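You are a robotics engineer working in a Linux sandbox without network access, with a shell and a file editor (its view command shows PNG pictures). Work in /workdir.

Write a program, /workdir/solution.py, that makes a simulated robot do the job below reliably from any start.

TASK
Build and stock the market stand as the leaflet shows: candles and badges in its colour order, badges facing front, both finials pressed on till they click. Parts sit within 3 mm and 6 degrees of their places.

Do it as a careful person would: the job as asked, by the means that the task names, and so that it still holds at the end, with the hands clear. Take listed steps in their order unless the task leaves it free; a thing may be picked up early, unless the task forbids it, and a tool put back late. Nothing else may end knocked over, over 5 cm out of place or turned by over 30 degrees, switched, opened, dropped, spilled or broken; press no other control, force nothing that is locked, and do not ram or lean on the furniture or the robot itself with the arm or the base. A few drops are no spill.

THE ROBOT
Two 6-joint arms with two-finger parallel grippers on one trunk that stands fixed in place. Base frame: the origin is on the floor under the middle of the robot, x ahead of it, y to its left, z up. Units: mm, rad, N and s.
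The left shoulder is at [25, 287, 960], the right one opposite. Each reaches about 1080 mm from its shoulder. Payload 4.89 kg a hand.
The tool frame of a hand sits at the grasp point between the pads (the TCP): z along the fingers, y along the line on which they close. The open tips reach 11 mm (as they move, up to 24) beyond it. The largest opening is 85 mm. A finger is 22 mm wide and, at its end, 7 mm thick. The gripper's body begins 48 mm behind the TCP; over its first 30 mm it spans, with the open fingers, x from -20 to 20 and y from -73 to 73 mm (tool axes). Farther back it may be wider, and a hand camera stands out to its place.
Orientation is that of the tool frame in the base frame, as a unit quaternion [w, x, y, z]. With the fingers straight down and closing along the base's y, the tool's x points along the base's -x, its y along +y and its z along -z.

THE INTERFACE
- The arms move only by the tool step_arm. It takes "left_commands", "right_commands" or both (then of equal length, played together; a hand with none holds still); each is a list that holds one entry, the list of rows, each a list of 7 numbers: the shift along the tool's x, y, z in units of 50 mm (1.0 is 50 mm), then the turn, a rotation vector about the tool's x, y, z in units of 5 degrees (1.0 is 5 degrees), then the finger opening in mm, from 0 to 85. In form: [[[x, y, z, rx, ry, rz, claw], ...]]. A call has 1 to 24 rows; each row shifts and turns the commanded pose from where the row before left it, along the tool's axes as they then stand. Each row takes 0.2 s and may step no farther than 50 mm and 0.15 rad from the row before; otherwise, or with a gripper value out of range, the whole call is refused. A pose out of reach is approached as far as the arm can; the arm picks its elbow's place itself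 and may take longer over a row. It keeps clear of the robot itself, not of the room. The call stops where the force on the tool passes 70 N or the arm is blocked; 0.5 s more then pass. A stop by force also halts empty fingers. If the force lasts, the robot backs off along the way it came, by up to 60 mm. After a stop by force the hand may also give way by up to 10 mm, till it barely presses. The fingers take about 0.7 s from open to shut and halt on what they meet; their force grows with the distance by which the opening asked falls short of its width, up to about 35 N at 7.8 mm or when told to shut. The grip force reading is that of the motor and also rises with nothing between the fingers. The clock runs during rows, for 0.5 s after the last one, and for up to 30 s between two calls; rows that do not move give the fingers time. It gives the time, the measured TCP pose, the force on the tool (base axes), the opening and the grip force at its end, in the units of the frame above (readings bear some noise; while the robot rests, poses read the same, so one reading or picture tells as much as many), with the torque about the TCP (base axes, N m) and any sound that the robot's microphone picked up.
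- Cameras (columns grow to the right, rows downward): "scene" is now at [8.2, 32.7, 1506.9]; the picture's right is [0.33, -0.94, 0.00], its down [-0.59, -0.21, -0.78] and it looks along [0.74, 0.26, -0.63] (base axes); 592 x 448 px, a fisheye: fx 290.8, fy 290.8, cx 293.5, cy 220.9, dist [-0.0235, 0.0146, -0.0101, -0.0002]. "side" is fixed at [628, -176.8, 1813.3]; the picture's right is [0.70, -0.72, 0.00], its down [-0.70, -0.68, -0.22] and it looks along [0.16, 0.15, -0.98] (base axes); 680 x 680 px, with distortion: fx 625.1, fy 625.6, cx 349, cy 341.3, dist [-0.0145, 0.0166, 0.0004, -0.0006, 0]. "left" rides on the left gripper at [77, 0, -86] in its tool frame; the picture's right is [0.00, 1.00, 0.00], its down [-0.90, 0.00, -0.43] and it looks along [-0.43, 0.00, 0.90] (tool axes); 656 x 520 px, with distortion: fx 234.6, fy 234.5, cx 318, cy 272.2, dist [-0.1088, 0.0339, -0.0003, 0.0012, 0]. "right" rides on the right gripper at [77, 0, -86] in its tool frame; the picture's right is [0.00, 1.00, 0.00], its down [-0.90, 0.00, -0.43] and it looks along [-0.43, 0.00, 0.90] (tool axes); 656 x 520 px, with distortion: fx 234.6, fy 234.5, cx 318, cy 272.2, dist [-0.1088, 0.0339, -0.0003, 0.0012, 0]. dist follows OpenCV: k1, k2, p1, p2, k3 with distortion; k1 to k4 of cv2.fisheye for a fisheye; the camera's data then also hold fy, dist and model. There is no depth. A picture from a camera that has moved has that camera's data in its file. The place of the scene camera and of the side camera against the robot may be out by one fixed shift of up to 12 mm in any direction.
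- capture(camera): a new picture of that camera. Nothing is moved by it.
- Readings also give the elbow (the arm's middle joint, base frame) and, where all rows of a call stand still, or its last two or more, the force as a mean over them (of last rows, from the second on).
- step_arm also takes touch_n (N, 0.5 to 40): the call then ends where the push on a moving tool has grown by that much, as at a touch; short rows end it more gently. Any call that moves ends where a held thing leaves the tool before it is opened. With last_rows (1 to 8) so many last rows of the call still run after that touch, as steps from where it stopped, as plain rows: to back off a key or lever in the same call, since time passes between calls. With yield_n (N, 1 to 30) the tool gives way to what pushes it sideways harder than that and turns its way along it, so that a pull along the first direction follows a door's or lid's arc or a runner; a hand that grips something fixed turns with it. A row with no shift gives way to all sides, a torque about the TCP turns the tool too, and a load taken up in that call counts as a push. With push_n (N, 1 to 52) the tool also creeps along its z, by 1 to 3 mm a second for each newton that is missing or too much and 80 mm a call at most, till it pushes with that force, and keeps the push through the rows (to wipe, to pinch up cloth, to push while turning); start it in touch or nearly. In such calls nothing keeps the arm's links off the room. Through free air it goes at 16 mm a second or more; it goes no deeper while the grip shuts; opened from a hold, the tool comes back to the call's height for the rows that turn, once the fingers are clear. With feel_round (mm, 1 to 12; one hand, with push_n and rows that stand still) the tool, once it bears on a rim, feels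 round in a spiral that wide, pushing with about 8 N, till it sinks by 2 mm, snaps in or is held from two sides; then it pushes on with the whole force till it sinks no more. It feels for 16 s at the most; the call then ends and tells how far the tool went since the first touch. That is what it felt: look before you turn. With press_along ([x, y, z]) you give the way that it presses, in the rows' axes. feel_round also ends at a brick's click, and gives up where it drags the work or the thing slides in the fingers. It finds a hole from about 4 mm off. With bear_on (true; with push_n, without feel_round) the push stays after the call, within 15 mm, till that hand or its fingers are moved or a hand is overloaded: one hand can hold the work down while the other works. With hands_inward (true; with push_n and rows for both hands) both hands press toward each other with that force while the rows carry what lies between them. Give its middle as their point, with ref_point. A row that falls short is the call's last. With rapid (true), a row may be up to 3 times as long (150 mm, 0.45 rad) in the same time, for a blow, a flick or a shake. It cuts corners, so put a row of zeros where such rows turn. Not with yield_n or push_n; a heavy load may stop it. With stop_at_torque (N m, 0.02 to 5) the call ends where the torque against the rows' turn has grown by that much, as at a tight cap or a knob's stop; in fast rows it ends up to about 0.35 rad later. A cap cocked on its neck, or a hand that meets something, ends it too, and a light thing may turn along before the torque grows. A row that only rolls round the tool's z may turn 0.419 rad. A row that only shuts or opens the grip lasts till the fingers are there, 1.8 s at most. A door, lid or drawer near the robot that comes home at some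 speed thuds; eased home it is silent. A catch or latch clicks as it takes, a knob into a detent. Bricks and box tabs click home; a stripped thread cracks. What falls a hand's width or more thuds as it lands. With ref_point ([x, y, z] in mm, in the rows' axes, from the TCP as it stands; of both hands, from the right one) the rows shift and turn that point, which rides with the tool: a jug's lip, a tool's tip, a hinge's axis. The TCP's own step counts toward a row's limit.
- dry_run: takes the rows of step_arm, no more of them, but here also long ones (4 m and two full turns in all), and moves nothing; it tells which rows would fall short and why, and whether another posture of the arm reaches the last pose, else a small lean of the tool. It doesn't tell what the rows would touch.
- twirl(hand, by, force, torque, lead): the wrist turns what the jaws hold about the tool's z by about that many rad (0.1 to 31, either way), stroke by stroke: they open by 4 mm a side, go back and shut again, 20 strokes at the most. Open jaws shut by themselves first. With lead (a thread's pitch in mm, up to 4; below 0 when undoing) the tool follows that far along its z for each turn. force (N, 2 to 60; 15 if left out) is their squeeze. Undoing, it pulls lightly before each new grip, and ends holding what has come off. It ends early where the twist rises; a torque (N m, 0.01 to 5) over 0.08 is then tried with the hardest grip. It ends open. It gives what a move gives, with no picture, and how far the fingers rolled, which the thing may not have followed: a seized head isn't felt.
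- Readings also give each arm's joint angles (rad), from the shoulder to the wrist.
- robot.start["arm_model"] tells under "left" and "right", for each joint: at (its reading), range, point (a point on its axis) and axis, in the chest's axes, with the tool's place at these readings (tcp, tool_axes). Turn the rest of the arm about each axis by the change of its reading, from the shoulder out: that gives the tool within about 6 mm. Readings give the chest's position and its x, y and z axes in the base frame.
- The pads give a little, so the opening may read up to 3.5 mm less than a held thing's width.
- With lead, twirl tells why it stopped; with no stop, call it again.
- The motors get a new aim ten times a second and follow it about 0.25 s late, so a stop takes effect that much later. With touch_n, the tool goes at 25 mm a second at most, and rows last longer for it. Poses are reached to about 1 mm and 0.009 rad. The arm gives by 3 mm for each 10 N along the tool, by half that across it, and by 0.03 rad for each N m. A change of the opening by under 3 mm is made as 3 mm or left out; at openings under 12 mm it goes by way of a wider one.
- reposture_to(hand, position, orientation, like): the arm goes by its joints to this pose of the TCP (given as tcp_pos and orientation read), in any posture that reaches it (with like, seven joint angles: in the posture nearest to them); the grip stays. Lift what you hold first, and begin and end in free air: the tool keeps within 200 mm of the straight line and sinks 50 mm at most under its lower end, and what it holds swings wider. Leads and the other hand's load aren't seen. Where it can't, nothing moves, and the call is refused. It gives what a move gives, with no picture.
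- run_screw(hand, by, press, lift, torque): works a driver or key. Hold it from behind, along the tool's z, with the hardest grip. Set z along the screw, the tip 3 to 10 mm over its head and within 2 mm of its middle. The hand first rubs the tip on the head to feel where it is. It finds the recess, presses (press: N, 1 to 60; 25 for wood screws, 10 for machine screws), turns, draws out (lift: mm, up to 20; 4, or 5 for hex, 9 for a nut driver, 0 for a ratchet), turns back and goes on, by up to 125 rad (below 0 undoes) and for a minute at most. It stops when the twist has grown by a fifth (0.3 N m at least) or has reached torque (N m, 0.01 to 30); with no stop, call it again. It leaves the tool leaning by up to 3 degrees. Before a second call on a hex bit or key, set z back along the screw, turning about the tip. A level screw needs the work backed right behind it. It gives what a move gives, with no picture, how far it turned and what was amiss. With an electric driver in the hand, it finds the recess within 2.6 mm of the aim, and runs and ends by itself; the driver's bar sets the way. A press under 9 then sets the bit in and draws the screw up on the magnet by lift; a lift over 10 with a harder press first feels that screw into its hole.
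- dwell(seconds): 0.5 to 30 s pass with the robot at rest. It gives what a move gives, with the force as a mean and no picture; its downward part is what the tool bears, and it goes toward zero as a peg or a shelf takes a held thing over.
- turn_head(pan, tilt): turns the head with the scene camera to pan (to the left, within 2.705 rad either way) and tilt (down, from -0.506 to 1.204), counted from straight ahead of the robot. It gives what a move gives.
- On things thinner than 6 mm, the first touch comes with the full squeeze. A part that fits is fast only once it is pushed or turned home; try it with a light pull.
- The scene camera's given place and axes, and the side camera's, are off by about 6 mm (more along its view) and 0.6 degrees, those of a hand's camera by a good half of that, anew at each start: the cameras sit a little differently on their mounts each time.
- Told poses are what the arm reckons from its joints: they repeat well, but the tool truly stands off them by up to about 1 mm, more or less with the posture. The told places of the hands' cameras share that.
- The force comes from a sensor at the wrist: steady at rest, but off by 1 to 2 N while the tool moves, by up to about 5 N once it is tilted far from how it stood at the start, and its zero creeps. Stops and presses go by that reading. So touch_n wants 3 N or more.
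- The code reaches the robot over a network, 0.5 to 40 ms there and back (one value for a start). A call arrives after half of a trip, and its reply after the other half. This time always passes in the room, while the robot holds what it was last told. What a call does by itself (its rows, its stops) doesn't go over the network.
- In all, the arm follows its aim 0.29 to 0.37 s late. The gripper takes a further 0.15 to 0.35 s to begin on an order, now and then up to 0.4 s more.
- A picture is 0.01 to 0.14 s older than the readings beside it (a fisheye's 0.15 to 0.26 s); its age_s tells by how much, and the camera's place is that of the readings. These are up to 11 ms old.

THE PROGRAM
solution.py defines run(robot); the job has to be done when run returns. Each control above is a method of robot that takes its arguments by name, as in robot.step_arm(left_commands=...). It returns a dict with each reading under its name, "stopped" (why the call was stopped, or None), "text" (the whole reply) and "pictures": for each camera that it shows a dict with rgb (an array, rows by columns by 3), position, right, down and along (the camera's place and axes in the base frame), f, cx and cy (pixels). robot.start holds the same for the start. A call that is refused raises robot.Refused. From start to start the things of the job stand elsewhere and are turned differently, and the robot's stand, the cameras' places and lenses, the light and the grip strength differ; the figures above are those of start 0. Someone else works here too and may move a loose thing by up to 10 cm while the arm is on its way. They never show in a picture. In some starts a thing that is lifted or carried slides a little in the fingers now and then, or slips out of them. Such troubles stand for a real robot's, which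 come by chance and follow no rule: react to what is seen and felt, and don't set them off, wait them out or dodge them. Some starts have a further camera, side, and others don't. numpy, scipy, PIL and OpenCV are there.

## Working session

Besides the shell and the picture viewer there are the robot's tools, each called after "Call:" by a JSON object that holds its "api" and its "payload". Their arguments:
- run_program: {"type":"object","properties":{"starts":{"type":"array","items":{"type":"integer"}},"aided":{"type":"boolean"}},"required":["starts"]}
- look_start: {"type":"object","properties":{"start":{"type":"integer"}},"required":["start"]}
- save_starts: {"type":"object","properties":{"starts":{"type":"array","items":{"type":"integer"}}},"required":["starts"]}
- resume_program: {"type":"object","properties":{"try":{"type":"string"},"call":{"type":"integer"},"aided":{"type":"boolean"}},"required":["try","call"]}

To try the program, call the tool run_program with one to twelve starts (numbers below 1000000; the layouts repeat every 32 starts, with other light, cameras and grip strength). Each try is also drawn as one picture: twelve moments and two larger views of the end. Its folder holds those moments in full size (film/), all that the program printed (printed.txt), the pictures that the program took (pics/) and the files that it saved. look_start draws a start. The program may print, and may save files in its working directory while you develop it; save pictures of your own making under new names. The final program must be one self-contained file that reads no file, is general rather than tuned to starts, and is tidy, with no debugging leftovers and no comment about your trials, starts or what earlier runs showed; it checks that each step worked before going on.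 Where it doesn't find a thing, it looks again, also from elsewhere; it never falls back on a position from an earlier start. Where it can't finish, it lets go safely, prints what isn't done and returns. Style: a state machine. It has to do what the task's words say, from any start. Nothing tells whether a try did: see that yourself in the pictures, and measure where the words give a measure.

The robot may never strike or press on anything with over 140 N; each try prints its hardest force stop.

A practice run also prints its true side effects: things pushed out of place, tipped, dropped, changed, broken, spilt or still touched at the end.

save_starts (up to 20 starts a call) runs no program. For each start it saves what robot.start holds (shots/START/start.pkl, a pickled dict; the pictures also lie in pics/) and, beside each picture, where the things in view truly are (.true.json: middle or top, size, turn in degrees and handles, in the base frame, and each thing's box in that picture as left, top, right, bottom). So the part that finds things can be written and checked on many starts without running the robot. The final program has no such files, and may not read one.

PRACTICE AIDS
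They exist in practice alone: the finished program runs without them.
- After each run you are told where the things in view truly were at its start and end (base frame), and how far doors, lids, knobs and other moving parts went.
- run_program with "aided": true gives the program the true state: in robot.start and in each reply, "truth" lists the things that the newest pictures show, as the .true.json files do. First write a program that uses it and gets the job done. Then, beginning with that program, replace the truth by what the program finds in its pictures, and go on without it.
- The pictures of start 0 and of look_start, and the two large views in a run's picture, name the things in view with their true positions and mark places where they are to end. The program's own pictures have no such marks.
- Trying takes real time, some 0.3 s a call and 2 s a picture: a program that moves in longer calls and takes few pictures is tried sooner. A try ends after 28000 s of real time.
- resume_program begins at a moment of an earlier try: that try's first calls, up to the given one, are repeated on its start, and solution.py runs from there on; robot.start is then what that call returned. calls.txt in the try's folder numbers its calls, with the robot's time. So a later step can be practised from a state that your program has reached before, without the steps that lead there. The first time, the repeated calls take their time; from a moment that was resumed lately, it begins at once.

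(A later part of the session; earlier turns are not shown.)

```bash
cd /workdir && cat src/f_plan.py
```

```text
# ---------------------------------------------------------------------------
# Planning: clearance, grips and routes
# ---------------------------------------------------------------------------

FAR = 30.0                      # wider gaps count as this wide
TILTS = (-20, -10, 0, 8, 16, 24, 32, 40, 48)
PAD_WIDTH = 22.0
FIRST_LIFT = 18.0               # frees a part from its place in the tray or on the rack
SAG = 30.0                      # how far a part may slide down in the fingers unseen
SHELF_FRONT = np.array([0, -54, 61.0])      # the lower shelf's front edge, with its play and the arm's give taken up
STANDOFF = shift(y=-22, z=45)               # from there to where the fingers wait, in the base's axes


def box_set(solids):
    """Middles, axes and half sizes, in the base frame, of all the boxes of some solids."""
    return (np.vstack([carry(T, boxes[:, :3]) for T, boxes in solids]),
            np.vstack([np.broadcast_to(T[:3, :3].T, (len(boxes), 3, 3)) for T, boxes in solids]),
            np.vstack([boxes[:, 3:] for _, boxes in solids]))


def obstacles_of(things, but=None, table=True):
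    return box_set([TABLE] * table + [thing.solid() for thing in things if thing is not but])


def gaps(solids, obstacles):
    """For each box of the obstacles, the gap to the nearest box of the solids; below 0 where they overlap."""
    (middle_a, axes_a, half_a), (middle_b, axes_b, half_b) = box_set(solids), obstacles
    apart = middle_b[None] - middle_a[:, None]
    outside = np.maximum(np.abs(np.einsum("jkl,ijl->ijk", axes_b, apart)) - half_b, 0)
    i, j = np.nonzero(np.linalg.norm(outside, axis=2) - np.linalg.norm(half_a, axis=1)[:, None] < FAR)
    crossed = np.cross(axes_a[i][:, :, None], axes_b[j][:, None]).reshape(-1, 9, 3)
    ways = unit(np.concatenate([axes_a[i], axes_b[j], crossed + 1e-6 * EZ], 1))
    room = (np.abs(ways @ apart[i, j, :, None]) - np.abs(ways @ axes_a[i].transpose(0, 2, 1)) @ half_a[i, :, None]
            - np.abs(ways @ axes_b[j].transpose(0, 2, 1)) @ half_b[j, :, None])
    result = np.full(len(middle_b), FAR)
    np.minimum.at(result, j, room.max((1, 2), initial=-np.inf))
    return result


class Grip:
    """The tool's pose in a part's axes, the width between the pads, and what speaks against it."""

    def __init__(self, T, width, cost, slack, grounded=False):
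        self.pose, self.width, self.opening, self.cost = T, width, width + slack, cost
        self.grounded = grounded        # the finger tips have to scrape what the part lies on

    def squared(self, held):
        """A part's pose in the tool once the pads have squared and centred it."""
        swing = pose(axes=spin(np.cross(held[:3, :3] @ self.pose[:3, 1], EY)))
        square = pose(PAD_MIDDLE) @ swing @ pose(-PAD_MIDDLE) @ held
        return shift(y=-(square @ self.pose)[1, 3]) @ square


class Handling:
    """How a kind of part is held and seated.

    A hold is a pose in the part's axes, at the lowest height of the finger tips, with the height
    over it where the pads should bear, and a cost. The part looks the same after each of its
    turns. It may land on ledges at some heights over its seat; the first is the rim, on which
    it rests squarely when shifted by beside. The hand is clear of it once it has risen by clear.
    """

    def __init__(self, kind, holds, width, turns, ledges, beside, clear, slacks=(9,), tilts=TILTS):
        self.kind, self.ledges, self.beside, self.clear = kind, ledges, beside, clear
        self.turns = np.array([turn(EZ, 360.0 * i / turns) for i in range(turns)])
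        self.grips, body = [], box_set([(np.eye(4), SHAPES[kind].boxes)])
        for (hold, bearing, cost), tilt, flip in itertools.product(holds, tilts, (0, 180) if turns == 1 else (0,)):
            T = hold @ turn(EZ, flip) @ self.over_hold(width, bearing, tilt)
            cost += ((tilt - 8) / (24 if tilt > 8 else 18)) ** 2
            if gaps([(T, HAND_BODY)], body).min() > 3:
                self.grips += [Grip(T, width, cost + 2 * (slacks[0] - slack), slack) for slack in slacks]

    @staticmethod
    def over_hold(width, bearing, tilt):
        """The tool's pose over a hold, with the pads' lowest corner level with it and their middle over it."""
        t, tip = np.radians(max(abs(tilt), 0.01)), finger_reach(width)
        behind = bearing * np.tan(t)
        ahead = min(bearing / np.tan(t), PAD_WIDTH / np.cos(t) - behind)
        along = (behind - ahead) / 2 - tip * np.sin(t) + PAD_WIDTH / 2 * np.cos(t)
        return tool_pose((np.sign(tilt) * along, 0, tip * np.cos(t) + PAD_WIDTH / 2 * np.sin(t)), 0, tilt)

    def grips_at(self, T):
        """The grips on a part at the pose T: the usual ones where it stands upright, else pinches from above."""
        if lean_of(T) < 6:
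            return self.grips
        grips, up, body = [], T[2, :3], box_set([(np.eye(4), SHAPES[self.kind].boxes)])
        for point, axis, width, bearings, cost in PINCHES[self.kind]:
            if abs(up @ axis) > 0.7:
                continue
            over = unit(up - (up @ axis) * axis)
            hold = pose(point, np.c_[np.cross(axis, over), axis, over])
            for bearing, tilt, flip in itertools.product(bearings, range(-72, 49, 8), (0, 180)):
                tool = hold @ shift(z=-bearing) @ turn(EZ, flip) @ self.over_hold(width, bearing, tilt)
                grounded = bearing < 1          # then only the pads' corners get a hold, so the tool has to tilt
                awkward = cost + 5 / (bearing + 1) + (tilt / 60) ** 2 + (grounded and abs(tilt) < 12)
                fits = gaps([(tool, np.vstack([finger_boxes(width + 2), HAND_BODY]))], body).min() > 0.3
                if fits and (tilt or not grounded):
                    grips.append(Grip(tool, width, awkward, 10.0, grounded))
        return grips

    def rise(self, T, tools):
        """How far the hand has to rise from these poses to be clear of a part at the pose T."""
        top = carry(T, SHAPES[self.kind].corners)[:, 2].max()
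        return self.clear if lean_of(T) < 6 else np.maximum(self.clear, top + 35 - tools[..., 2, 3])

    def strains(self, hand, T, grip):
        """The tool's poses for a grip on each turn of a part at T, and their strain there and on the way up."""
        tools = T @ self.turns @ grip
        raised = tools.copy()
        raised[..., 2, 3] += self.rise(T, tools)
        return tools, np.maximum(hand.strain(tools), hand.strain(raised))


def holds_along(floor, bearing):
    return [(shift(x, 0, floor), bearing, (x / 45) ** 2) for x in (0, -25, 25, -50, 50, -75, 75)]


HANDLING = {handling.kind: handling for handling in (
    Handling("base", [(shift(x, 0, 14.5) @ turn(EZ, 90), 2.5, 0) for x in (-140, 140)], 20, 1, (), None, 25,
             slacks=(3,), tilts=(0,)),
    Handling("side", [(shift(10, 0, 42), 15, 0), (shift(30, 0, 56), 15, 0.8), (shift(-24, 0, 22), 15, 1.2)],
             9, 1, (12,), (0, 5.5), 66),
    Handling("candle shelf", holds_along(1.5, 6), 54, 2, (16,), (5, 0), 35),
    Handling("badge shelf", holds_along(1.5, 6), 54, 2, (16,), (5, 0), 35),
    Handling("badge", [(shift(0, -2, 21), 9, 0)], 6, 1, (9,), (0, 3.5), 45, slacks=(9, 5.5)),
    Handling("candle", [(shift(z=55), 12, 0)], 22, 24, (48,), (0, 4.5), 60),
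    Handling("post", [(shift(z=60), 13, 0), (shift(z=68), 9, 0.5)], 14, 24, (11,), (0, 4.5), 72),
    Handling("sign", holds_along(14, 11), 16, 2, (46, 37), (0, 4.5), 58),
    Handling("finial", [(shift(z=2.5), 5.5, 0)], 20, 24, (9,), None, 30),
)}


# Where a fallen part can be pinched: point, closing line, width, heights of the point over the finger tips, cost.
PINCHES = {
    "side": [((10, 0, 57), EY, 9, (15,), 0), ((30, 0, 71), EY, 9, (15, 8), 0), ((-30, 0, 42), EY, 9, (15,), 0.5),
             ((30, 0, 70), EX, 60, (3, 8), 0), ((30, 0, 93), EX, 26, (3, 6), 1), ((-30, 0, 57), EX, 26, (3, 6), 2)],
    "candle shelf": [((x, 0, 6), EY, 54, (4.5, 2.5), abs(x) / 45) for x in (0, -40, 40)],
    "badge shelf": [((x, 0, 6), EY, 54, (4.5, 2.5), abs(x) / 45) for x in (0, -40, 40)],
    "badge": [((0, -2, 30), EY, 6, (8,), 0), ((0, 0, 28), EZ, 56, (3.5, 0.1), 4)]
             + [((0, 0, z), EX, 36, (3.5, 0.1), 2 + abs(z - 30) / 8) for z in (30, 20, 40)],
    "candle": [((0, 0, z), EY, 22, (9, 5), 0) for z in (68, 62)],
    "post": [((0, 0, z), EY, 14, (5.5, 3.5), 0) for z in (72, 55)] + [((0, 0, 100), EY, 8, (10, 4), 2)],
    "sign": [((x, 0, z), EY, 16, (10, 5), abs(x) / 45 + (z - 22) / 8) for x in (0, -40, 40) for z in (22, 28)]
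            + [((x, 0, 18), EZ, 36, (6.5,), abs(x) / 45) for x in (0, -40, 40)],
    "finial": [((0, 0, 8), EY, 20, (7, 4), 0), ((0, 0, 9.75), EZ, 19.5, (6, 3), 1)],
}


def crowding(hand, tool, opening, obstacles):
    """A cost for what stands near the hand at a pose; endless where it would touch."""
    gap = gaps(hand.solids(tool, opening), obstacles)
    return ((np.maximum(8 - gap, 0) / 5) ** 2).sum() if gap.min() > 0.5 else np.inf


def roomiest(hand, tools, costs, opening, obstacles):
    """The cost and the index of the best of some tool poses, with their crowding counted in."""
    best = (np.inf, 0)
    for i in np.argsort(costs):
        if costs[i] >= best[0]:
            break
        best = min(best, (costs[i] + crowding(hand, tools[i], opening, obstacles), i))
    return best


def free_slant(hand, tool, opening, load, clear, obstacles):
    """The slant of a free way for the hand down to a pose, and up from there with the load; None if there is none."""
    for slant in (0, 20, -20, 40, -40):
        over = way_out(tool, slant) * clear
        moves = [pose(share * over + z * EZ) for share in (0, 0.5) for z in (0, FIRST_LIFT)][1:]
        moves += [pose(over + z * EZ) for z in range(0, 181, 20)]
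        if (gaps([solid for move in moves for solid in hand.solids(move @ tool, opening)], obstacles).min() > 0.5
                and gaps([(move @ load[0], load[1]) for move in moves], obstacles).min() > -1):
            return slant
    return None


class Plan:
    """Which hand takes a part with which grip and slant, and with which of its turns it is taken and seated."""

    def __init__(self, cost, part, hand, grip, slant=0, pick_turn=np.eye(4), seat_turn=np.eye(4)):
        self.cost, self.part, self.hand, self.grip, self.slant = cost, part, hand, grip, slant
        self.pick_turn, self.seat_turn, self.clear = pick_turn, seat_turn, HANDLING[part.kind].clear


def plan_move(part, start, seat, hands, things):
    """The best plan that brings a part from the pose start to the pose seat, or None."""
    handling, options, best = HANDLING[part.kind], [], None
    grips = handling.grips_at(start) + (handling.grips_at(seat) if lean_of(start) > 150 else [])
    poses = np.array([grip.pose for grip in grips]).reshape(-1, 1, 4, 4)
    for hand in hands:
        ends = [handling.strains(hand, T, poses) for T in (start, seat)]
        least = np.array([grip.cost for grip in grips]) + sum(strains.min(1) for _, strains in ends)
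        options += [(least[i], hand, grips[i], [(tools[i], strains[i]) for tools, strains in ends])
                    for i in np.nonzero(np.isfinite(least))[0]]
    obstacles = obstacles_of(things, but=part)
    for least, hand, grip, ends in sorted(options, key=lambda option: option[0]):
        if least >= (best.cost if best else np.inf):
            break
        cost_a, a = roomiest(hand, *ends[0], grip.opening, obstacles)
        cost_b, b = roomiest(hand, *ends[1], grip.opening, obstacles) if cost_a < np.inf else (np.inf, 0)
        if grip.cost + cost_a + cost_b >= (best.cost if best else np.inf):
            continue
        load = start, part.shape.boxes
        slant = 0 if part.parent else free_slant(hand, ends[0][0][a], grip.opening, load, handling.clear, obstacles)
        if slant is not None:
            best = Plan(grip.cost + cost_a + cost_b, part, hand, grip, slant, handling.turns[a], handling.turns[b])
            best.clear = handling.rise(start, ends[0][0][a])
    return best


def resting_poses(part, stances, near, things, room_at):
    """Poses for laying a part on the free table in one of the stances, the nearest places first."""
    spots = level_grid((660, 900), (-460, 461), 40.0, TABLE_Z).reshape(-1, 3)
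    obstacles, taken = obstacles_of(things, but=part, table=False), []
    for spot in spots[np.argsort(np.linalg.norm(spots - near, axis=1))]:
        if room_at(spot) < 40 or any(np.linalg.norm(spot - other) < 100 for other in taken):
            continue
        for stance in stances:
            corners = carry(stance, part.shape.corners)
            T = pose(spot - (*carry(stance, part.shape.middle)[:2], corners[:, 2].min())) @ stance
            if room_at(carry(T, part.shape.corners)).min() > 15 and gaps([(T, part.shape.boxes)], obstacles).min() > 25:
                taken.append(spot)
                yield T


def plan_turn_over(part, seats, hands, things, room_at):
    """A plan and a goal for laying a fallen part down afresh, so that it can be taken to one of the seats."""
    upright, flat, tipped = [np.eye(4)], [turn(EX, -90), turn(EX, 90)], [turn(EY, 90)]
    lying = {"side": flat, "badge": flat, "post": tipped,
             "candle shelf": upright, "badge shelf": upright}.get(part.kind, tipped + upright)
    stances = [turn(EZ, yaw) @ stance for yaw in range(0, 360, 30) for stance in lying]
    options = []
    for goal in itertools.islice(resting_poses(part, stances, (720, 0, TABLE_Z), things, room_at), 120):
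        plan = plan_move(part, part.world(), shift(z=3) @ goal, hands, things)     # the finger tips may land first
        onward = [plan_move(part, goal, seat, hands, things) for seat in seats] if plan else []
        if any(onward):
            options.append((plan.cost + 2 * min(each.cost for each in onward if each), plan, goal))
        if len(options) == 8:
            break
    return min(options, key=lambda option: option[0], default=(0, None, None))[1:]


def fingers_at(point, yaw, tilt):
    """The tool's pose with the middle of the shut fingers' tips at a point."""
    return tool_pose(point, yaw, tilt) @ shift(z=-finger_reach(0))


def plan_press(part, hands, things):
    """The hand and the pose with which the shut fingers rest on top of a part."""
    boxes, obstacles = part.shape.boxes, obstacles_of(things, but=part)
    top = carry(part.world(), max(boxes[:, :3] + boxes[:, 3:] * EZ, key=lambda point: point[2]))
    yaws, tilts = np.array(list(itertools.product(range(-180, 180, 15), range(0, 40, 5)))).T
    tools = np.array([fingers_at(top, yaw, tilt) for yaw, tilt in zip(yaws, tilts)])
    options = {hand: roomiest(hand, tools, hand.strain(shift(z=12) @ tools) + (tilts / 6) ** 2, 0, obstacles)
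               for hand in hands}
    hand = min(options, key=options.get)
    if options[hand][0] == np.inf:
        raise Trouble("no hand reaches the top of the part")
    return hand, tools[options[hand][1]]


def plan_push(base, hands, things):
    """The hand and the pose, in the base's axes, with which the shut fingers hold the lower shelf back; or None."""
    tips, pushes, costs = [(x, y, finger_reach(0)) for x in (-11, 11) for y in (-7, 7)], [], []
    for yaw, tilt in itertools.product(range(-45, 46, 15), (0, 10, 20)):
        T = tool_pose((0, 0, 0), 90 + yaw, tilt)
        pushes.append(pose(SHELF_FRONT - max(carry(T, tips), key=lambda corner: corner[1])) @ T)
        costs.append((yaw / 30) ** 2 + ((tilt - 10) / 20) ** 2)
    tools, waits = base.pose @ pushes, base.pose @ STANDOFF @ pushes
    obstacles = obstacles_of([thing for thing in things if thing.kind != "candle shelf"])
    options = {hand: roomiest(hand, tools, costs + np.maximum(hand.strain(tools), hand.strain(waits)), 0, obstacles)
               for hand in hands}
    hand = min(options, key=options.get)
    return (hand, pushes[options[hand][1]]) if options[hand][0] < np.inf else None


def plan_reading(badge, samples, things):
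    """The hand and the pose with the best view of a standing badge's front, given a sample of each hand's views."""
    face, obstacles, options = badge.world() @ PRINTS["badge"][0][0], obstacles_of(things), []
    flower, others = carry(face, 8 * PETALS), [thing.solid() for thing in things if thing is not badge]
    for aside, up, away in itertools.product((0, -25, 25), (30, 40, 50), (110, 140, 180, 220)):
        eye = carry(face @ turn(EY, aside) @ turn(EX, -up), away * EZ)
        if not hidden(eye, flower, others, 1.0, 1.0).any():
            for sample, yaw, tilt in itertools.product(samples, range(-150, 151, 30), (-20, 0, 20, 40)):
                T = tool_pose(eye, yaw, tilt) @ pose(-sample.hand.mount[:3, 3])
                blur = away / (unit(eye - face[:3, 3]) @ face[:3, 2])
                options.append((blur + 10 * sample.hand.strain(np.array([T, shift(z=80) @ T])).max(), sample, T))
    return next(((sample.hand, T) for cost, sample, T in sorted(options, key=lambda option: option[0])
                 if cost < np.inf and sample.moved_to(T).shows(flower).all() and is_clear(sample.hand, T, obstacles)),
                None)


def ways_clear(part, hands, obstacles, area):
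    """For each level way along which a part is free to go, its roomiest shift and some others: cost and shift."""
    (T, boxes), (middles, axes, halves), handling = part.solid(), obstacles, HANDLING[part.kind]
    rising = middles[:, 2] + (np.abs(axes[..., 2]) * halves).sum(1) > floor_of(part) + 4
    grips = handling.grips_at(T)[::3]
    tools = T @ np.array([grip.pose for grip in grips]).reshape(-1, 4, 4)
    for way in compass(16):
        rooms, options = [], []
        for drag in np.arange(0, 73, 6.0)[:, None] * way:
            rooms.append(gaps([(pose(drag) @ T, boxes)], obstacles)[rising])
            on_table = all(low + 50 < at < high - 50 for at, (low, high) in zip(part.middle() + drag, area))
            if (rooms[-1] < np.minimum(rooms[0], 0) - 2).any() or (len(rooms) > 1 and not on_table):
                break
            if len(rooms) > 2:
                stretch = min(hand.posture(tool_pose(part.middle() + drag))[0] for hand in hands)
                cost = ((FAR - rooms[-1]) ** 2).sum() / 200 + max(stretch - MAX_STRETCH, 0) / 8
                options.append((cost + np.linalg.norm(drag) / 40, drag))
        best = min(range(len(options)), key=lambda i: options[i][0], default=0)
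        for cost, drag in options[best::-5] + options[best + 4::4]:
            picks = [grip.cost + strain + crowding(hand, tool, grip.opening, obstacles) for hand in hands
                     for grip, tool, strain in zip(grips, pose(drag) @ tools, hand.strain(pose(drag) @ tools))
                     if strain < np.inf]
            yield cost + min(picks + [30]), drag


def strokes(part, drag, hand):
    """Ways for the shut fingers to shift a part along drag: cost, first and last pose, and whether they roll it.

    They push its middle or an end, and may come more upright as they go, like a rake; or they roll it by its top.
    """
    body, middle, size = box_set([part.solid()]), part.middle(), np.ptp(part.shape.corners, axis=0)
    heading, to_end = np.degrees(np.arctan2(drag[1], drag[0])), 0.35 * size.max() * part.world()[:2, size.argmax()]
    heights, sweep = [floor_of(part) + 2.8] + [middle[2] + 1] * bool(part.shape.rounds), pose(drag + 5 * unit(drag))
    for end, height, yaw, tilt in itertools.product((0, -1, 1), heights, range(0, 360, 45), range(-48, 49, 12)):
        first, raised = [shift(z=PAD_WIDTH / 2 * np.sin(np.radians(abs(lean))))
                         @ fingers_at((*middle[:2] + end * to_end, height), heading + yaw, lean)
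                         for lean in (tilt, tilt / 2)]
        if hand.strain(first) == np.inf:
            continue
        while gaps([(pose(2 * unit(drag)) @ first, finger_boxes(0))], body).min() < 0.5:
            first, raised = pose(-2 * unit(drag)) @ first, pose(-2 * unit(drag)) @ raised
        cost = (tilt / 30) ** 2 + yaw % 90 / 15 + (height > middle[2]) + 4 * abs(end)
        yield cost, first, sweep @ first, False
        yield cost + 1, first, sweep @ raised, False
    for yaw in (0, 180) if part.shape.rounds else ():
        first = pose(-7 * unit(drag)) @ fingers_at((*middle[:2], top_of([part])), heading + yaw, 0)
        yield 9, first, pose(36 * unit(drag)) @ first, True


def plan_nudge(part, hands, things, area, whim):
    """The hand and the stroke that get a part to a better place, or None.

    The larger the whim, the more the choice of the way is left to chance.
    """
    obstacles, chance = obstacles_of(things, but=part), np.random.default_rng(whim)
    ways = [(cost + 3 * whim * chance.random(), drag) for cost, drag in ways_clear(part, hands, obstacles, area)]
    for _, drag in sorted(ways, key=lambda option: option[0]):
        best, least = None, np.inf
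        for hand in hands:
            for cost, first, last, rolls in strokes(part, drag, hand):
                cost += hand.strain(np.array([shift(z=25) @ first, first, last])).max()
                if cost < least and crowding(hand, first, 0, obstacles) < np.inf:
                    path = [shift(z=25) @ first, first] + hand.line(first, last, 25)
                    cost += max(crowding(hand, tool, 0, obstacles) for tool in path)
                    if cost < least:
                        best, least = (hand, first, last, rolls), cost
        if best:
            return best
    return None


def effort(bases, demands, hands, things):
    """For each of some poses of the base, what it costs to bring the demanded parts to their places on it."""
    total = np.zeros(len(bases))
    for part, place in demands:
        handling, least = HANDLING[part.kind], np.full(len(bases), 8.0)
        obstacles = obstacles_of(things, but=part)
        for hand, grip in itertools.product(hands, handling.grips):
            pick = roomiest(hand, *handling.strains(hand, part.world(), grip.pose), grip.opening, obstacles)[0]
            if np.isfinite(pick):
                seat = handling.strains(hand, (bases @ place)[:, None], grip.pose)[1].min(1)
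                least = np.minimum(least, grip.cost + pick + seat)
        total += least + least ** 2 / 3
    return total


def slide_path(A, B):
    """Poses of a thing that slides on the table from A to B."""
    change = (yaw_of(B) - yaw_of(A) + 180) % 360 - 180
    steps = np.linspace(0, 1, 2 + int(distance(A, B) / 10 + abs(change) / 3))
    return np.array([pose(s * (B[:3, 3] - A[:3, 3])) @ A @ turn(EZ, s * change) for s in steps])


def wrench_on(path, end):
    """How hard the table's friction twists the grip at x = end along a slide, as a share of the most it can."""
    spread = 140.0              # of the friction round the middle of the base
    x, y, _, _, _, yaw = np.array([twist_between(A, B) for A, B in zip(path, path[1:])]).T
    twist = np.abs(spread ** 2 * yaw - end * y) / np.sqrt(x ** 2 + y ** 2 + (spread * yaw) ** 2 + 1e-9)
    return twist.max() / np.hypot(spread, end)


def plan_slide(base, demands, hands, things, room_at):
    """A plan and a goal for drawing the base to where the work is easiest; None where it is best left."""
    here, handling = base.world(), HANDLING["base"]
    rim = np.c_[base.shape.rows[:, :3], np.ones(len(base.shape.rows))][::3]

    def room(poses):
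        return room_at((poses @ rim.T).transpose(0, 2, 1)).min(1)

    moves = np.array(list(itertools.product(range(-240, 41, 20), range(-140, 141, 20), range(-120, 121, 10))), float)
    goals = np.array([shift(x, y) @ here @ turn(EZ, yaw) for x, y, yaw in moves])
    moves, goals = moves[room(goals) > 6], goals[room(goals) > 6]
    efforts = effort(np.r_[[here], goals], demands, hands, things)
    best, least = None, efforts[0]
    costs = (efforts[1:] + np.maximum(24 - room(goals), 0) / 12
             + 4.0 + np.hypot(*moves[:, :2].T) / 120 + np.abs(moves[:, 2]) / 50)
    obstacles = obstacles_of([thing for thing in things if base not in thing.lineage()])
    for i in np.argsort(costs):
        if costs[i] >= least:
            break
        path = slide_path(here, goals[i])
        squeeze = (np.maximum(4 - room(path).min(), 0) / 8) ** 2
        wrench = {end: 5 * wrench_on(path, 140 * end) ** 4 for end in (-1, 1)}
        for hand, grip in itertools.product(hands, handling.grips):
            cost = grip.cost + costs[i] + squeeze + wrench[np.sign(grip.pose[0, 3])]
            cost += handling.strains(hand, path[:, None], grip.pose)[1].max()
            if cost < least:
                cost += max(crowding(hand, T @ grip.pose, grip.opening, obstacles) for T in path[::2])
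                if cost < least:
                    best, least = (Plan(cost, base, hand, grip), goals[i]), cost
    return best


def is_clear(hand, T, obstacles):
    """Whether the hand and its load keep well clear of the obstacles with the tool at T."""
    load = [(shift(z=-sag) @ T @ hand.load.pose, hand.load.shape.boxes) for sag in (0, SAG - 17) if hand.load]
    return gaps(hand.solids(T, max(hand.opening, hand.claw)) + load, obstacles).min() > 16


def route(hand, goal, things):
    """Poses up, across and down to the goal, as low as keeps the hand and its load well clear.

    A hand that leans far is raised towards upright while it turns, as the wrist could not follow otherwise.
    """
    obstacles = obstacles_of(things, but=hand.load)
    for z in np.arange(max(hand.tool[2, 3], goal[2, 3]), 1200, 15):
        stops = [hand.within_reach(at_height(T, z)) for T in (hand.tool, goal)]
        if any(lean_of(T @ DOWN) > 50 and hand.strain(T) == np.inf for T in hand.line(*stops)[1:-1]):
            stops[1:1] = [hand.within_reach(tool_pose(T[:3, 3], *tool_angles(T) * (1, 0.5, 0.5))) for T in stops]
        if all(is_clear(hand, T, obstacles) for A, B in zip(stops, stops[1:]) for T in [B, A] + hand.line(A, B, 15)):
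            return stops + [goal]
    raise Trouble("there is no free way for the hand")


def is_at(part, T):
    turned = min(angle(T @ other, part.world()) for other in HANDLING[part.kind].turns)
    top = shift(z=part.shape.corners[:, 2].max())
    return distance(T, part.world()) < 3 and distance(T @ top, part.world() @ top) < 9 and turned < 9


def floor_of(part):
    return carry(part.world(), part.shape.corners)[:, 2].min()


def rest(part, things):
    """Take a loose part to rest on the table, or on a thing under it, where it very nearly does so."""
    part.pose = levelled(part, part.pose)
    middle, floor = part.middle(), floor_of(part)
    under = [thing for thing in things if thing is not part
             and hidden(middle, np.array([(*middle[:2], floor - 3)]), [thing.solid()], 0, 0)[0]]
    lift = min((z - floor for z in [TABLE_Z] + [top_of([thing]) for thing in under]), key=abs)
    if abs(lift) < 3 and np.abs(part.pose[2, :3]).max() > 0.9999:
        part.pose = shift(z=lift) @ part.pose


def top_of(things):
    return max(carry(thing.world(), thing.shape.corners)[:, 2].max() for thing in things)


def likeliest_spot(misses):
    """Where to try a part next, as an offset from where its seat seems to be, after it missed at these.

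    The camera is less sure along its line of sight, which is x, than across it.
    """
    spots = level_grid((-4, 4.1), (-4, 4.1), 0.25, 0.0)[..., :2]
    far = (spots ** 2 * (0.65, 1.3)).sum(-1)
    belief = np.exp(-far / 1.3) + 0.08 * np.exp(-far / 6.0)
    for miss in misses:
        belief *= 1 - 0.9 * np.exp(-(((spots - miss) ** 2).sum(-1) / 0.5) ** 2)
    return spots.reshape(-1, 2)[cv2.GaussianBlur(belief, (0, 0), 2.0).argmax()]
```

```bash
cd /workdir && cat build.sh drop.sh dev/fake.py dev/tail.py; grep -n "def lean_of" -A6 src/*.py; grep -n "def carry" -A6 src/*.py
```

```text
#!/bin/bash
# build.sh [final | RUN CALL]
cd /workdir
if [ "$1" = final ]; then cat src/*.py | grep -v '#dev$' > solution.py
else cat src/*.py dev/tail.py > solution.py
  [ -n "$1" ] && sed -i "s/^RESUME = None/RESUME = ('$1', $2)/" solution.py
fi
python -m py_compile solution.py
#!/bin/bash
# drop.sh 'DROPS' : practice build that opens the fingers on chosen parts
cd /workdir; ./build.sh; sed -i "s/^DROPS = None/DROPS = $1/" solution.py; grep -n "^DROPS" solution.py
# dry check with survey pictures: nearest recorded picture per capture
exec(open('/workdir/dev/lib.py').read()); exec(open('/workdir/dev/tail.py').read()); OFFLINE=1
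st,sh=pickle.load(open('/workdir/runs/007_start5/shots.pkl','rb'))
class Fake:
    start=st; Refused=KeyError
    def __init__(s):
        s.r=dict(st); s.T={}
        for n in('left','right'): s.T[n]=Hand(s,n).tool
    def step_arm(s,**k):
        for n in s.T:
            if n+'_commands' in k:
                rows=k[n+'_commands'][0]; assert len(rows)<=24
                for r in rows:
                    assert np.linalg.norm(r[:3])<=1 and np.linalg.norm(r[3:6])*np.radians(5)<=.15
                    s.T[n]=s.T[n]@pose(np.array(r[:3])*50,spin(np.radians(np.array(r[3:6])*5)))
                x,y,z,w=Rotation.from_matrix(s.T[n][:3,:3]).as_quat(); s.r[n+'_tcp_pos']=s.T[n][:3,3]; s.r[n+'_orientation']=[w,x,y,z]; s.r[n+'_opening']=r[6] or (J.plan.grip.width if J.plan else 0)
        s.r['heard']='snap'; return s.r
    def capture(s,camera):
        p=min([x for x in sh if x['cam']==camera],key=lambda x:distance(x['tool'],s.T[camera])+3*angle(x['tool'],s.T[camera]))
        return {'pictures':{camera:p}}
Hand.trust=lambda s,v:None
_t=track
track=lambda *a:(_t(*a) and 0) or 1
presence_=presence
J=Job(Fake())
rl=J.read_leaflet
def rl2():
    global presence,track,track_load,refit,fit,agreement
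    agreement=presence=lambda *a,**k:1; track=lambda *a:1; track_load=refit=fit=lambda *a:None
    return rl()
J.read_leaflet=rl2; J.run()


# ---- dev harness ----
import pickle, os, time, traceback, glob
np.set_printoptions(suppress=True, precision=1, linewidth=250)
LOG = []
CLOCK = {'calls': 0, 't': 0.0, 'pics': 0}
def log(*a, quiet=False):
    LOG.append(f"[{CLOCK['calls']} {CLOCK['t']:.0f}s p{CLOCK['pics']}] " + ' '.join(str(x) for x in a).replace('np.float64', ''))
    if OFFLINE: print(LOG[-1]) if not quiet or OFFLINE > 1 else None
    else:
        with open('log.txt', 'a') as f: f.write(('. ' if quiet else '') + LOG[-1] + '\n')
def tw(A, B):
    t = twist_between(A, B); return np.r_[t[:3], np.degrees(t[3:])]
def extra(text):
    return ' | '.join(l for l in text.split('\n') if not l.startswith(('t:', 'left_', 'right_', 'chest', 'head', 'left joints allow', 'right joints allow')) and 'as much as was asked' not in l and 'stops so far' not in l)
def edge_count(*a):
    e = outline_errors(*a); return int((e < 1.2).sum()), len(e)
OFFLINE = 0
class Recorder:
    def __init__(s, robot, past=None, upto=0):
        s.robot, s.past, s.upto, s.i = robot, past, upto, 0
        s.Refused = getattr(robot, 'Refused', RuntimeError)
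        s.start = past[0] if past else robot.start
        s.file, s.part = open('record.pkl', 'wb') if robot else None, 0
        s.dump(s.start)
    def dump(s, x):
        if s.file:
            if s.file.tell() > 35e6: s.part += 1; s.file = open(f'record{s.part}.pkl', 'wb')
            pickle.dump(pack(x), s.file); s.file.flush()
    def __getattr__(s, name):
        def call(**k):
            replay = s.past and s.i + 1 < len(s.past) and (CLOCK['calls'] < s.upto or not s.robot)
            if replay:
                s.i += 1; r = s.past[s.i]
                if r['call'] != name: raise SystemError(f"replay wants {name}, has {r['call']} at {CLOCK}")
                r = unpack(r)
            elif not s.robot: raise SystemError('end of record')
            else:
                r = dict(getattr(s.robot, name)(**k)); r['call'] = name; r['args'] = k
            s.dump(r)
            CLOCK['pics'] += name == 'capture'; CLOCK['calls'] += 1
            CLOCK['t'] = r.get('t', CLOCK['t'])
            if name != 'capture' and extra(r['text']): log('>', extra(r['text']))
            return r
        return call
def pack(r):
    r = dict(r); r['pictures'] = {k: dict(p, rgb=p['rgb'] if isinstance(p['rgb'], bytes) else cv2.imencode('.png', np.asarray(p['rgb']), [16, 1])[1].tobytes()) for k, p in r.get('pictures', {}).items()}
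    return r
def unpack(r):
    r = dict(r); r['pictures'] = {k: dict(p, rgb=cv2.imdecode(np.frombuffer(p['rgb'], np.uint8), 1)) for k, p in r.get('pictures', {}).items()}
    return r
def load_record(name):
    out = []
    for path in sorted(glob.glob(f'/workdir/runs/{name}/record*.pkl')):
      with open(path, 'rb') as f:
        try:
            while True: out.append(pickle.load(f))
        except EOFError: pass
    out[0] = unpack(out[0])
    return out
RESUME = None
DROPS = None
class DropJob(Job):
    def __init__(s, robot):
        Job.__init__(s, robot)
        s.chance = np.random.default_rng(int(np.asarray(robot.start['pictures']['left']['rgb'], np.int64).sum()))
        s.drops = [int(s.chance.choice(d)) for d in DROPS[0]]; s.shows = [int(s.chance.choice(d)) for d in DROPS[2]]; log('DROPS', s.drops, s.shows); s.all = None
    def bring(s):
        s.all = s.all or list(s.steps)
        i = s.all.index(s.step) if s.step in s.all else -1
        if i in s.drops:
            s.drops.remove(i); hand = s.hand
            up, over, _ = route(hand, hand.within_reach(s.seated_tool(s.step.depth + SAG)), s.things)
            h = s.chance.uniform(0.3, 1) * (up[2, 3] - hand.tool[2, 3])
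            if s.chance.random() < 0.4: hand.go(up); L = hand.line(up, over); hand.follow(L[:1 + int(s.chance.random() * len(L) * .8)])
            else: hand.rise(h)
            log('DROP', str(s.step), round(h), hand.load.middle()); hand.grip(s.plan.grip.width + 5); hand.let_go(); hand.send(np.zeros((5, 6)))
            raise Trouble('dev drop')
        if i in s.shows:
            s.shows.remove(i); return s.show
        return Job.bring(s)
    def give_up(s):
        step = next((t for t in s.steps if not t.part), None)
        if not step or step.kind not in ('badge', 'candle', 'finial'): return Job.give_up(s)
        log('SKIP', str(step)); print('SKIP', step); s.steps.remove(step); s.mishaps = 0
        if s.hand.load and s.find_resting_place(): s.set_down()
        if s.hand.load: return None
        s.lost = None
        if s.plan and s.hand is s.plan.hand and distance(s.hand.tool, s.grip_pose()) < s.plan.clear: s.withdraw()
        return s.choose
    def choose(s):
        if sum(1 for t in s.steps if t.part) >= DROPS[1]: return s.finish
        return Job.choose(s)
def measure(J, robot):
    found = plan_push(J.base, J.hands, J.things)
    if not found or not all(s.part for s in J.steps): return
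    hand, push = found; B = J.base.pose; hand.claw = 0.0
    J.travel(hand, hand.within_reach(B @ shift(-50, -15) @ STANDOFF @ push))
    hand.go(hand.within_reach(B @ shift(-50, -22, -48) @ push), 8.0)
    NOM={'stepped side':[(-125,0,58),(125,0,58)],'badge shelf':[(0,30,98)],'candle shelf':[(0,-30,62)],'sign post':[(-100,30,156.5),(100,30,156.5)],'stall sign':[(0,30,192)],
         'badge card':[(44*i-66,28,123) for i in range(4)],'stall candle':[(54*i-81,-30,62.5) for i in range(4)]}
    acc = {}; tilts = {}
    for k in range(16):
        hand.go(hand.within_reach(B @ shift(-50 + 0.9 * k, -14 + 1.3 * k, -48) @ push), 0.5)
        for cam in ('scene', hand.name):
            t = robot.capture(camera=cam)['truth']; b = next((x for x in t if 'base' in x['name']), None)
            if b and len(t) >= 13: break
        if not b: continue
        for x in t:
            if x['name'] in NOM:
                p = carry(turn(EZ, -b['yaw']), np.array(x['centre']) - b['centre']) + (0, -1, 10)
                q = min(NOM[x['name']], key=lambda q: np.linalg.norm(p - q)); acc.setdefault(x['name'], {}).setdefault(q[0], []).append(p - q)
                tilts[x['name']] = max(tilts.get(x['name'], 0), x['tilt'])
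    print('MEASURE', '; '.join(n + ' ' + ' '.join('%.1f,%.1f' % tuple(np.mean(v, 0)[:2]) for _, v in sorted(d.items())) for n, d in acc.items()),
          'WORST %.2f' % max(np.linalg.norm(np.mean(v, 0)[:2]) for d in acc.values() for v in d.values() if len(v) > 5), {k: v for k, v in tilts.items() if v})
    hand.go(hand.within_reach(B @ shift(-50, -15) @ STANDOFF @ push))
def run(robot):
    t0 = time.time()
    r = Recorder(robot, load_record(RESUME[0]), RESUME[1]) if RESUME else Recorder(robot)
    try:
        J = (DropJob if DROPS else Job)(r); J.run()
    except Exception: log(traceback.format_exc()); print(traceback.format_exc()[-400:])
    print(CLOCK, round(time.time() - t0), round(time.process_time()))
src/a_geom.py:90:def lean_of(T):
src/a_geom.py-91-    return float(np.degrees(np.arccos(np.clip(T[2, 2], -1, 1))))
src/a_geom.py-92-
src/a_geom.py-93-
src/a_geom.py-94-def at_height(T, z):
src/a_geom.py-95-    return pose((T[0, 3], T[1, 3], z), T[:3, :3])
src/a_geom.py-96-
src/a_geom.py:64:def carry(T, points):
src/a_geom.py-65-    return np.asarray(points, float) @ T[:3, :3].T + T[:3, 3]
src/a_geom.py-66-
src/a_geom.py-67-
src/a_geom.py-68-def nudged(T, twist):
src/a_geom.py-69-    """T shifted and turned by a small twist given in its own axes."""
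src/a_geom.py-70-    return T @ pose(twist[:3], spin(twist[3:]))
```

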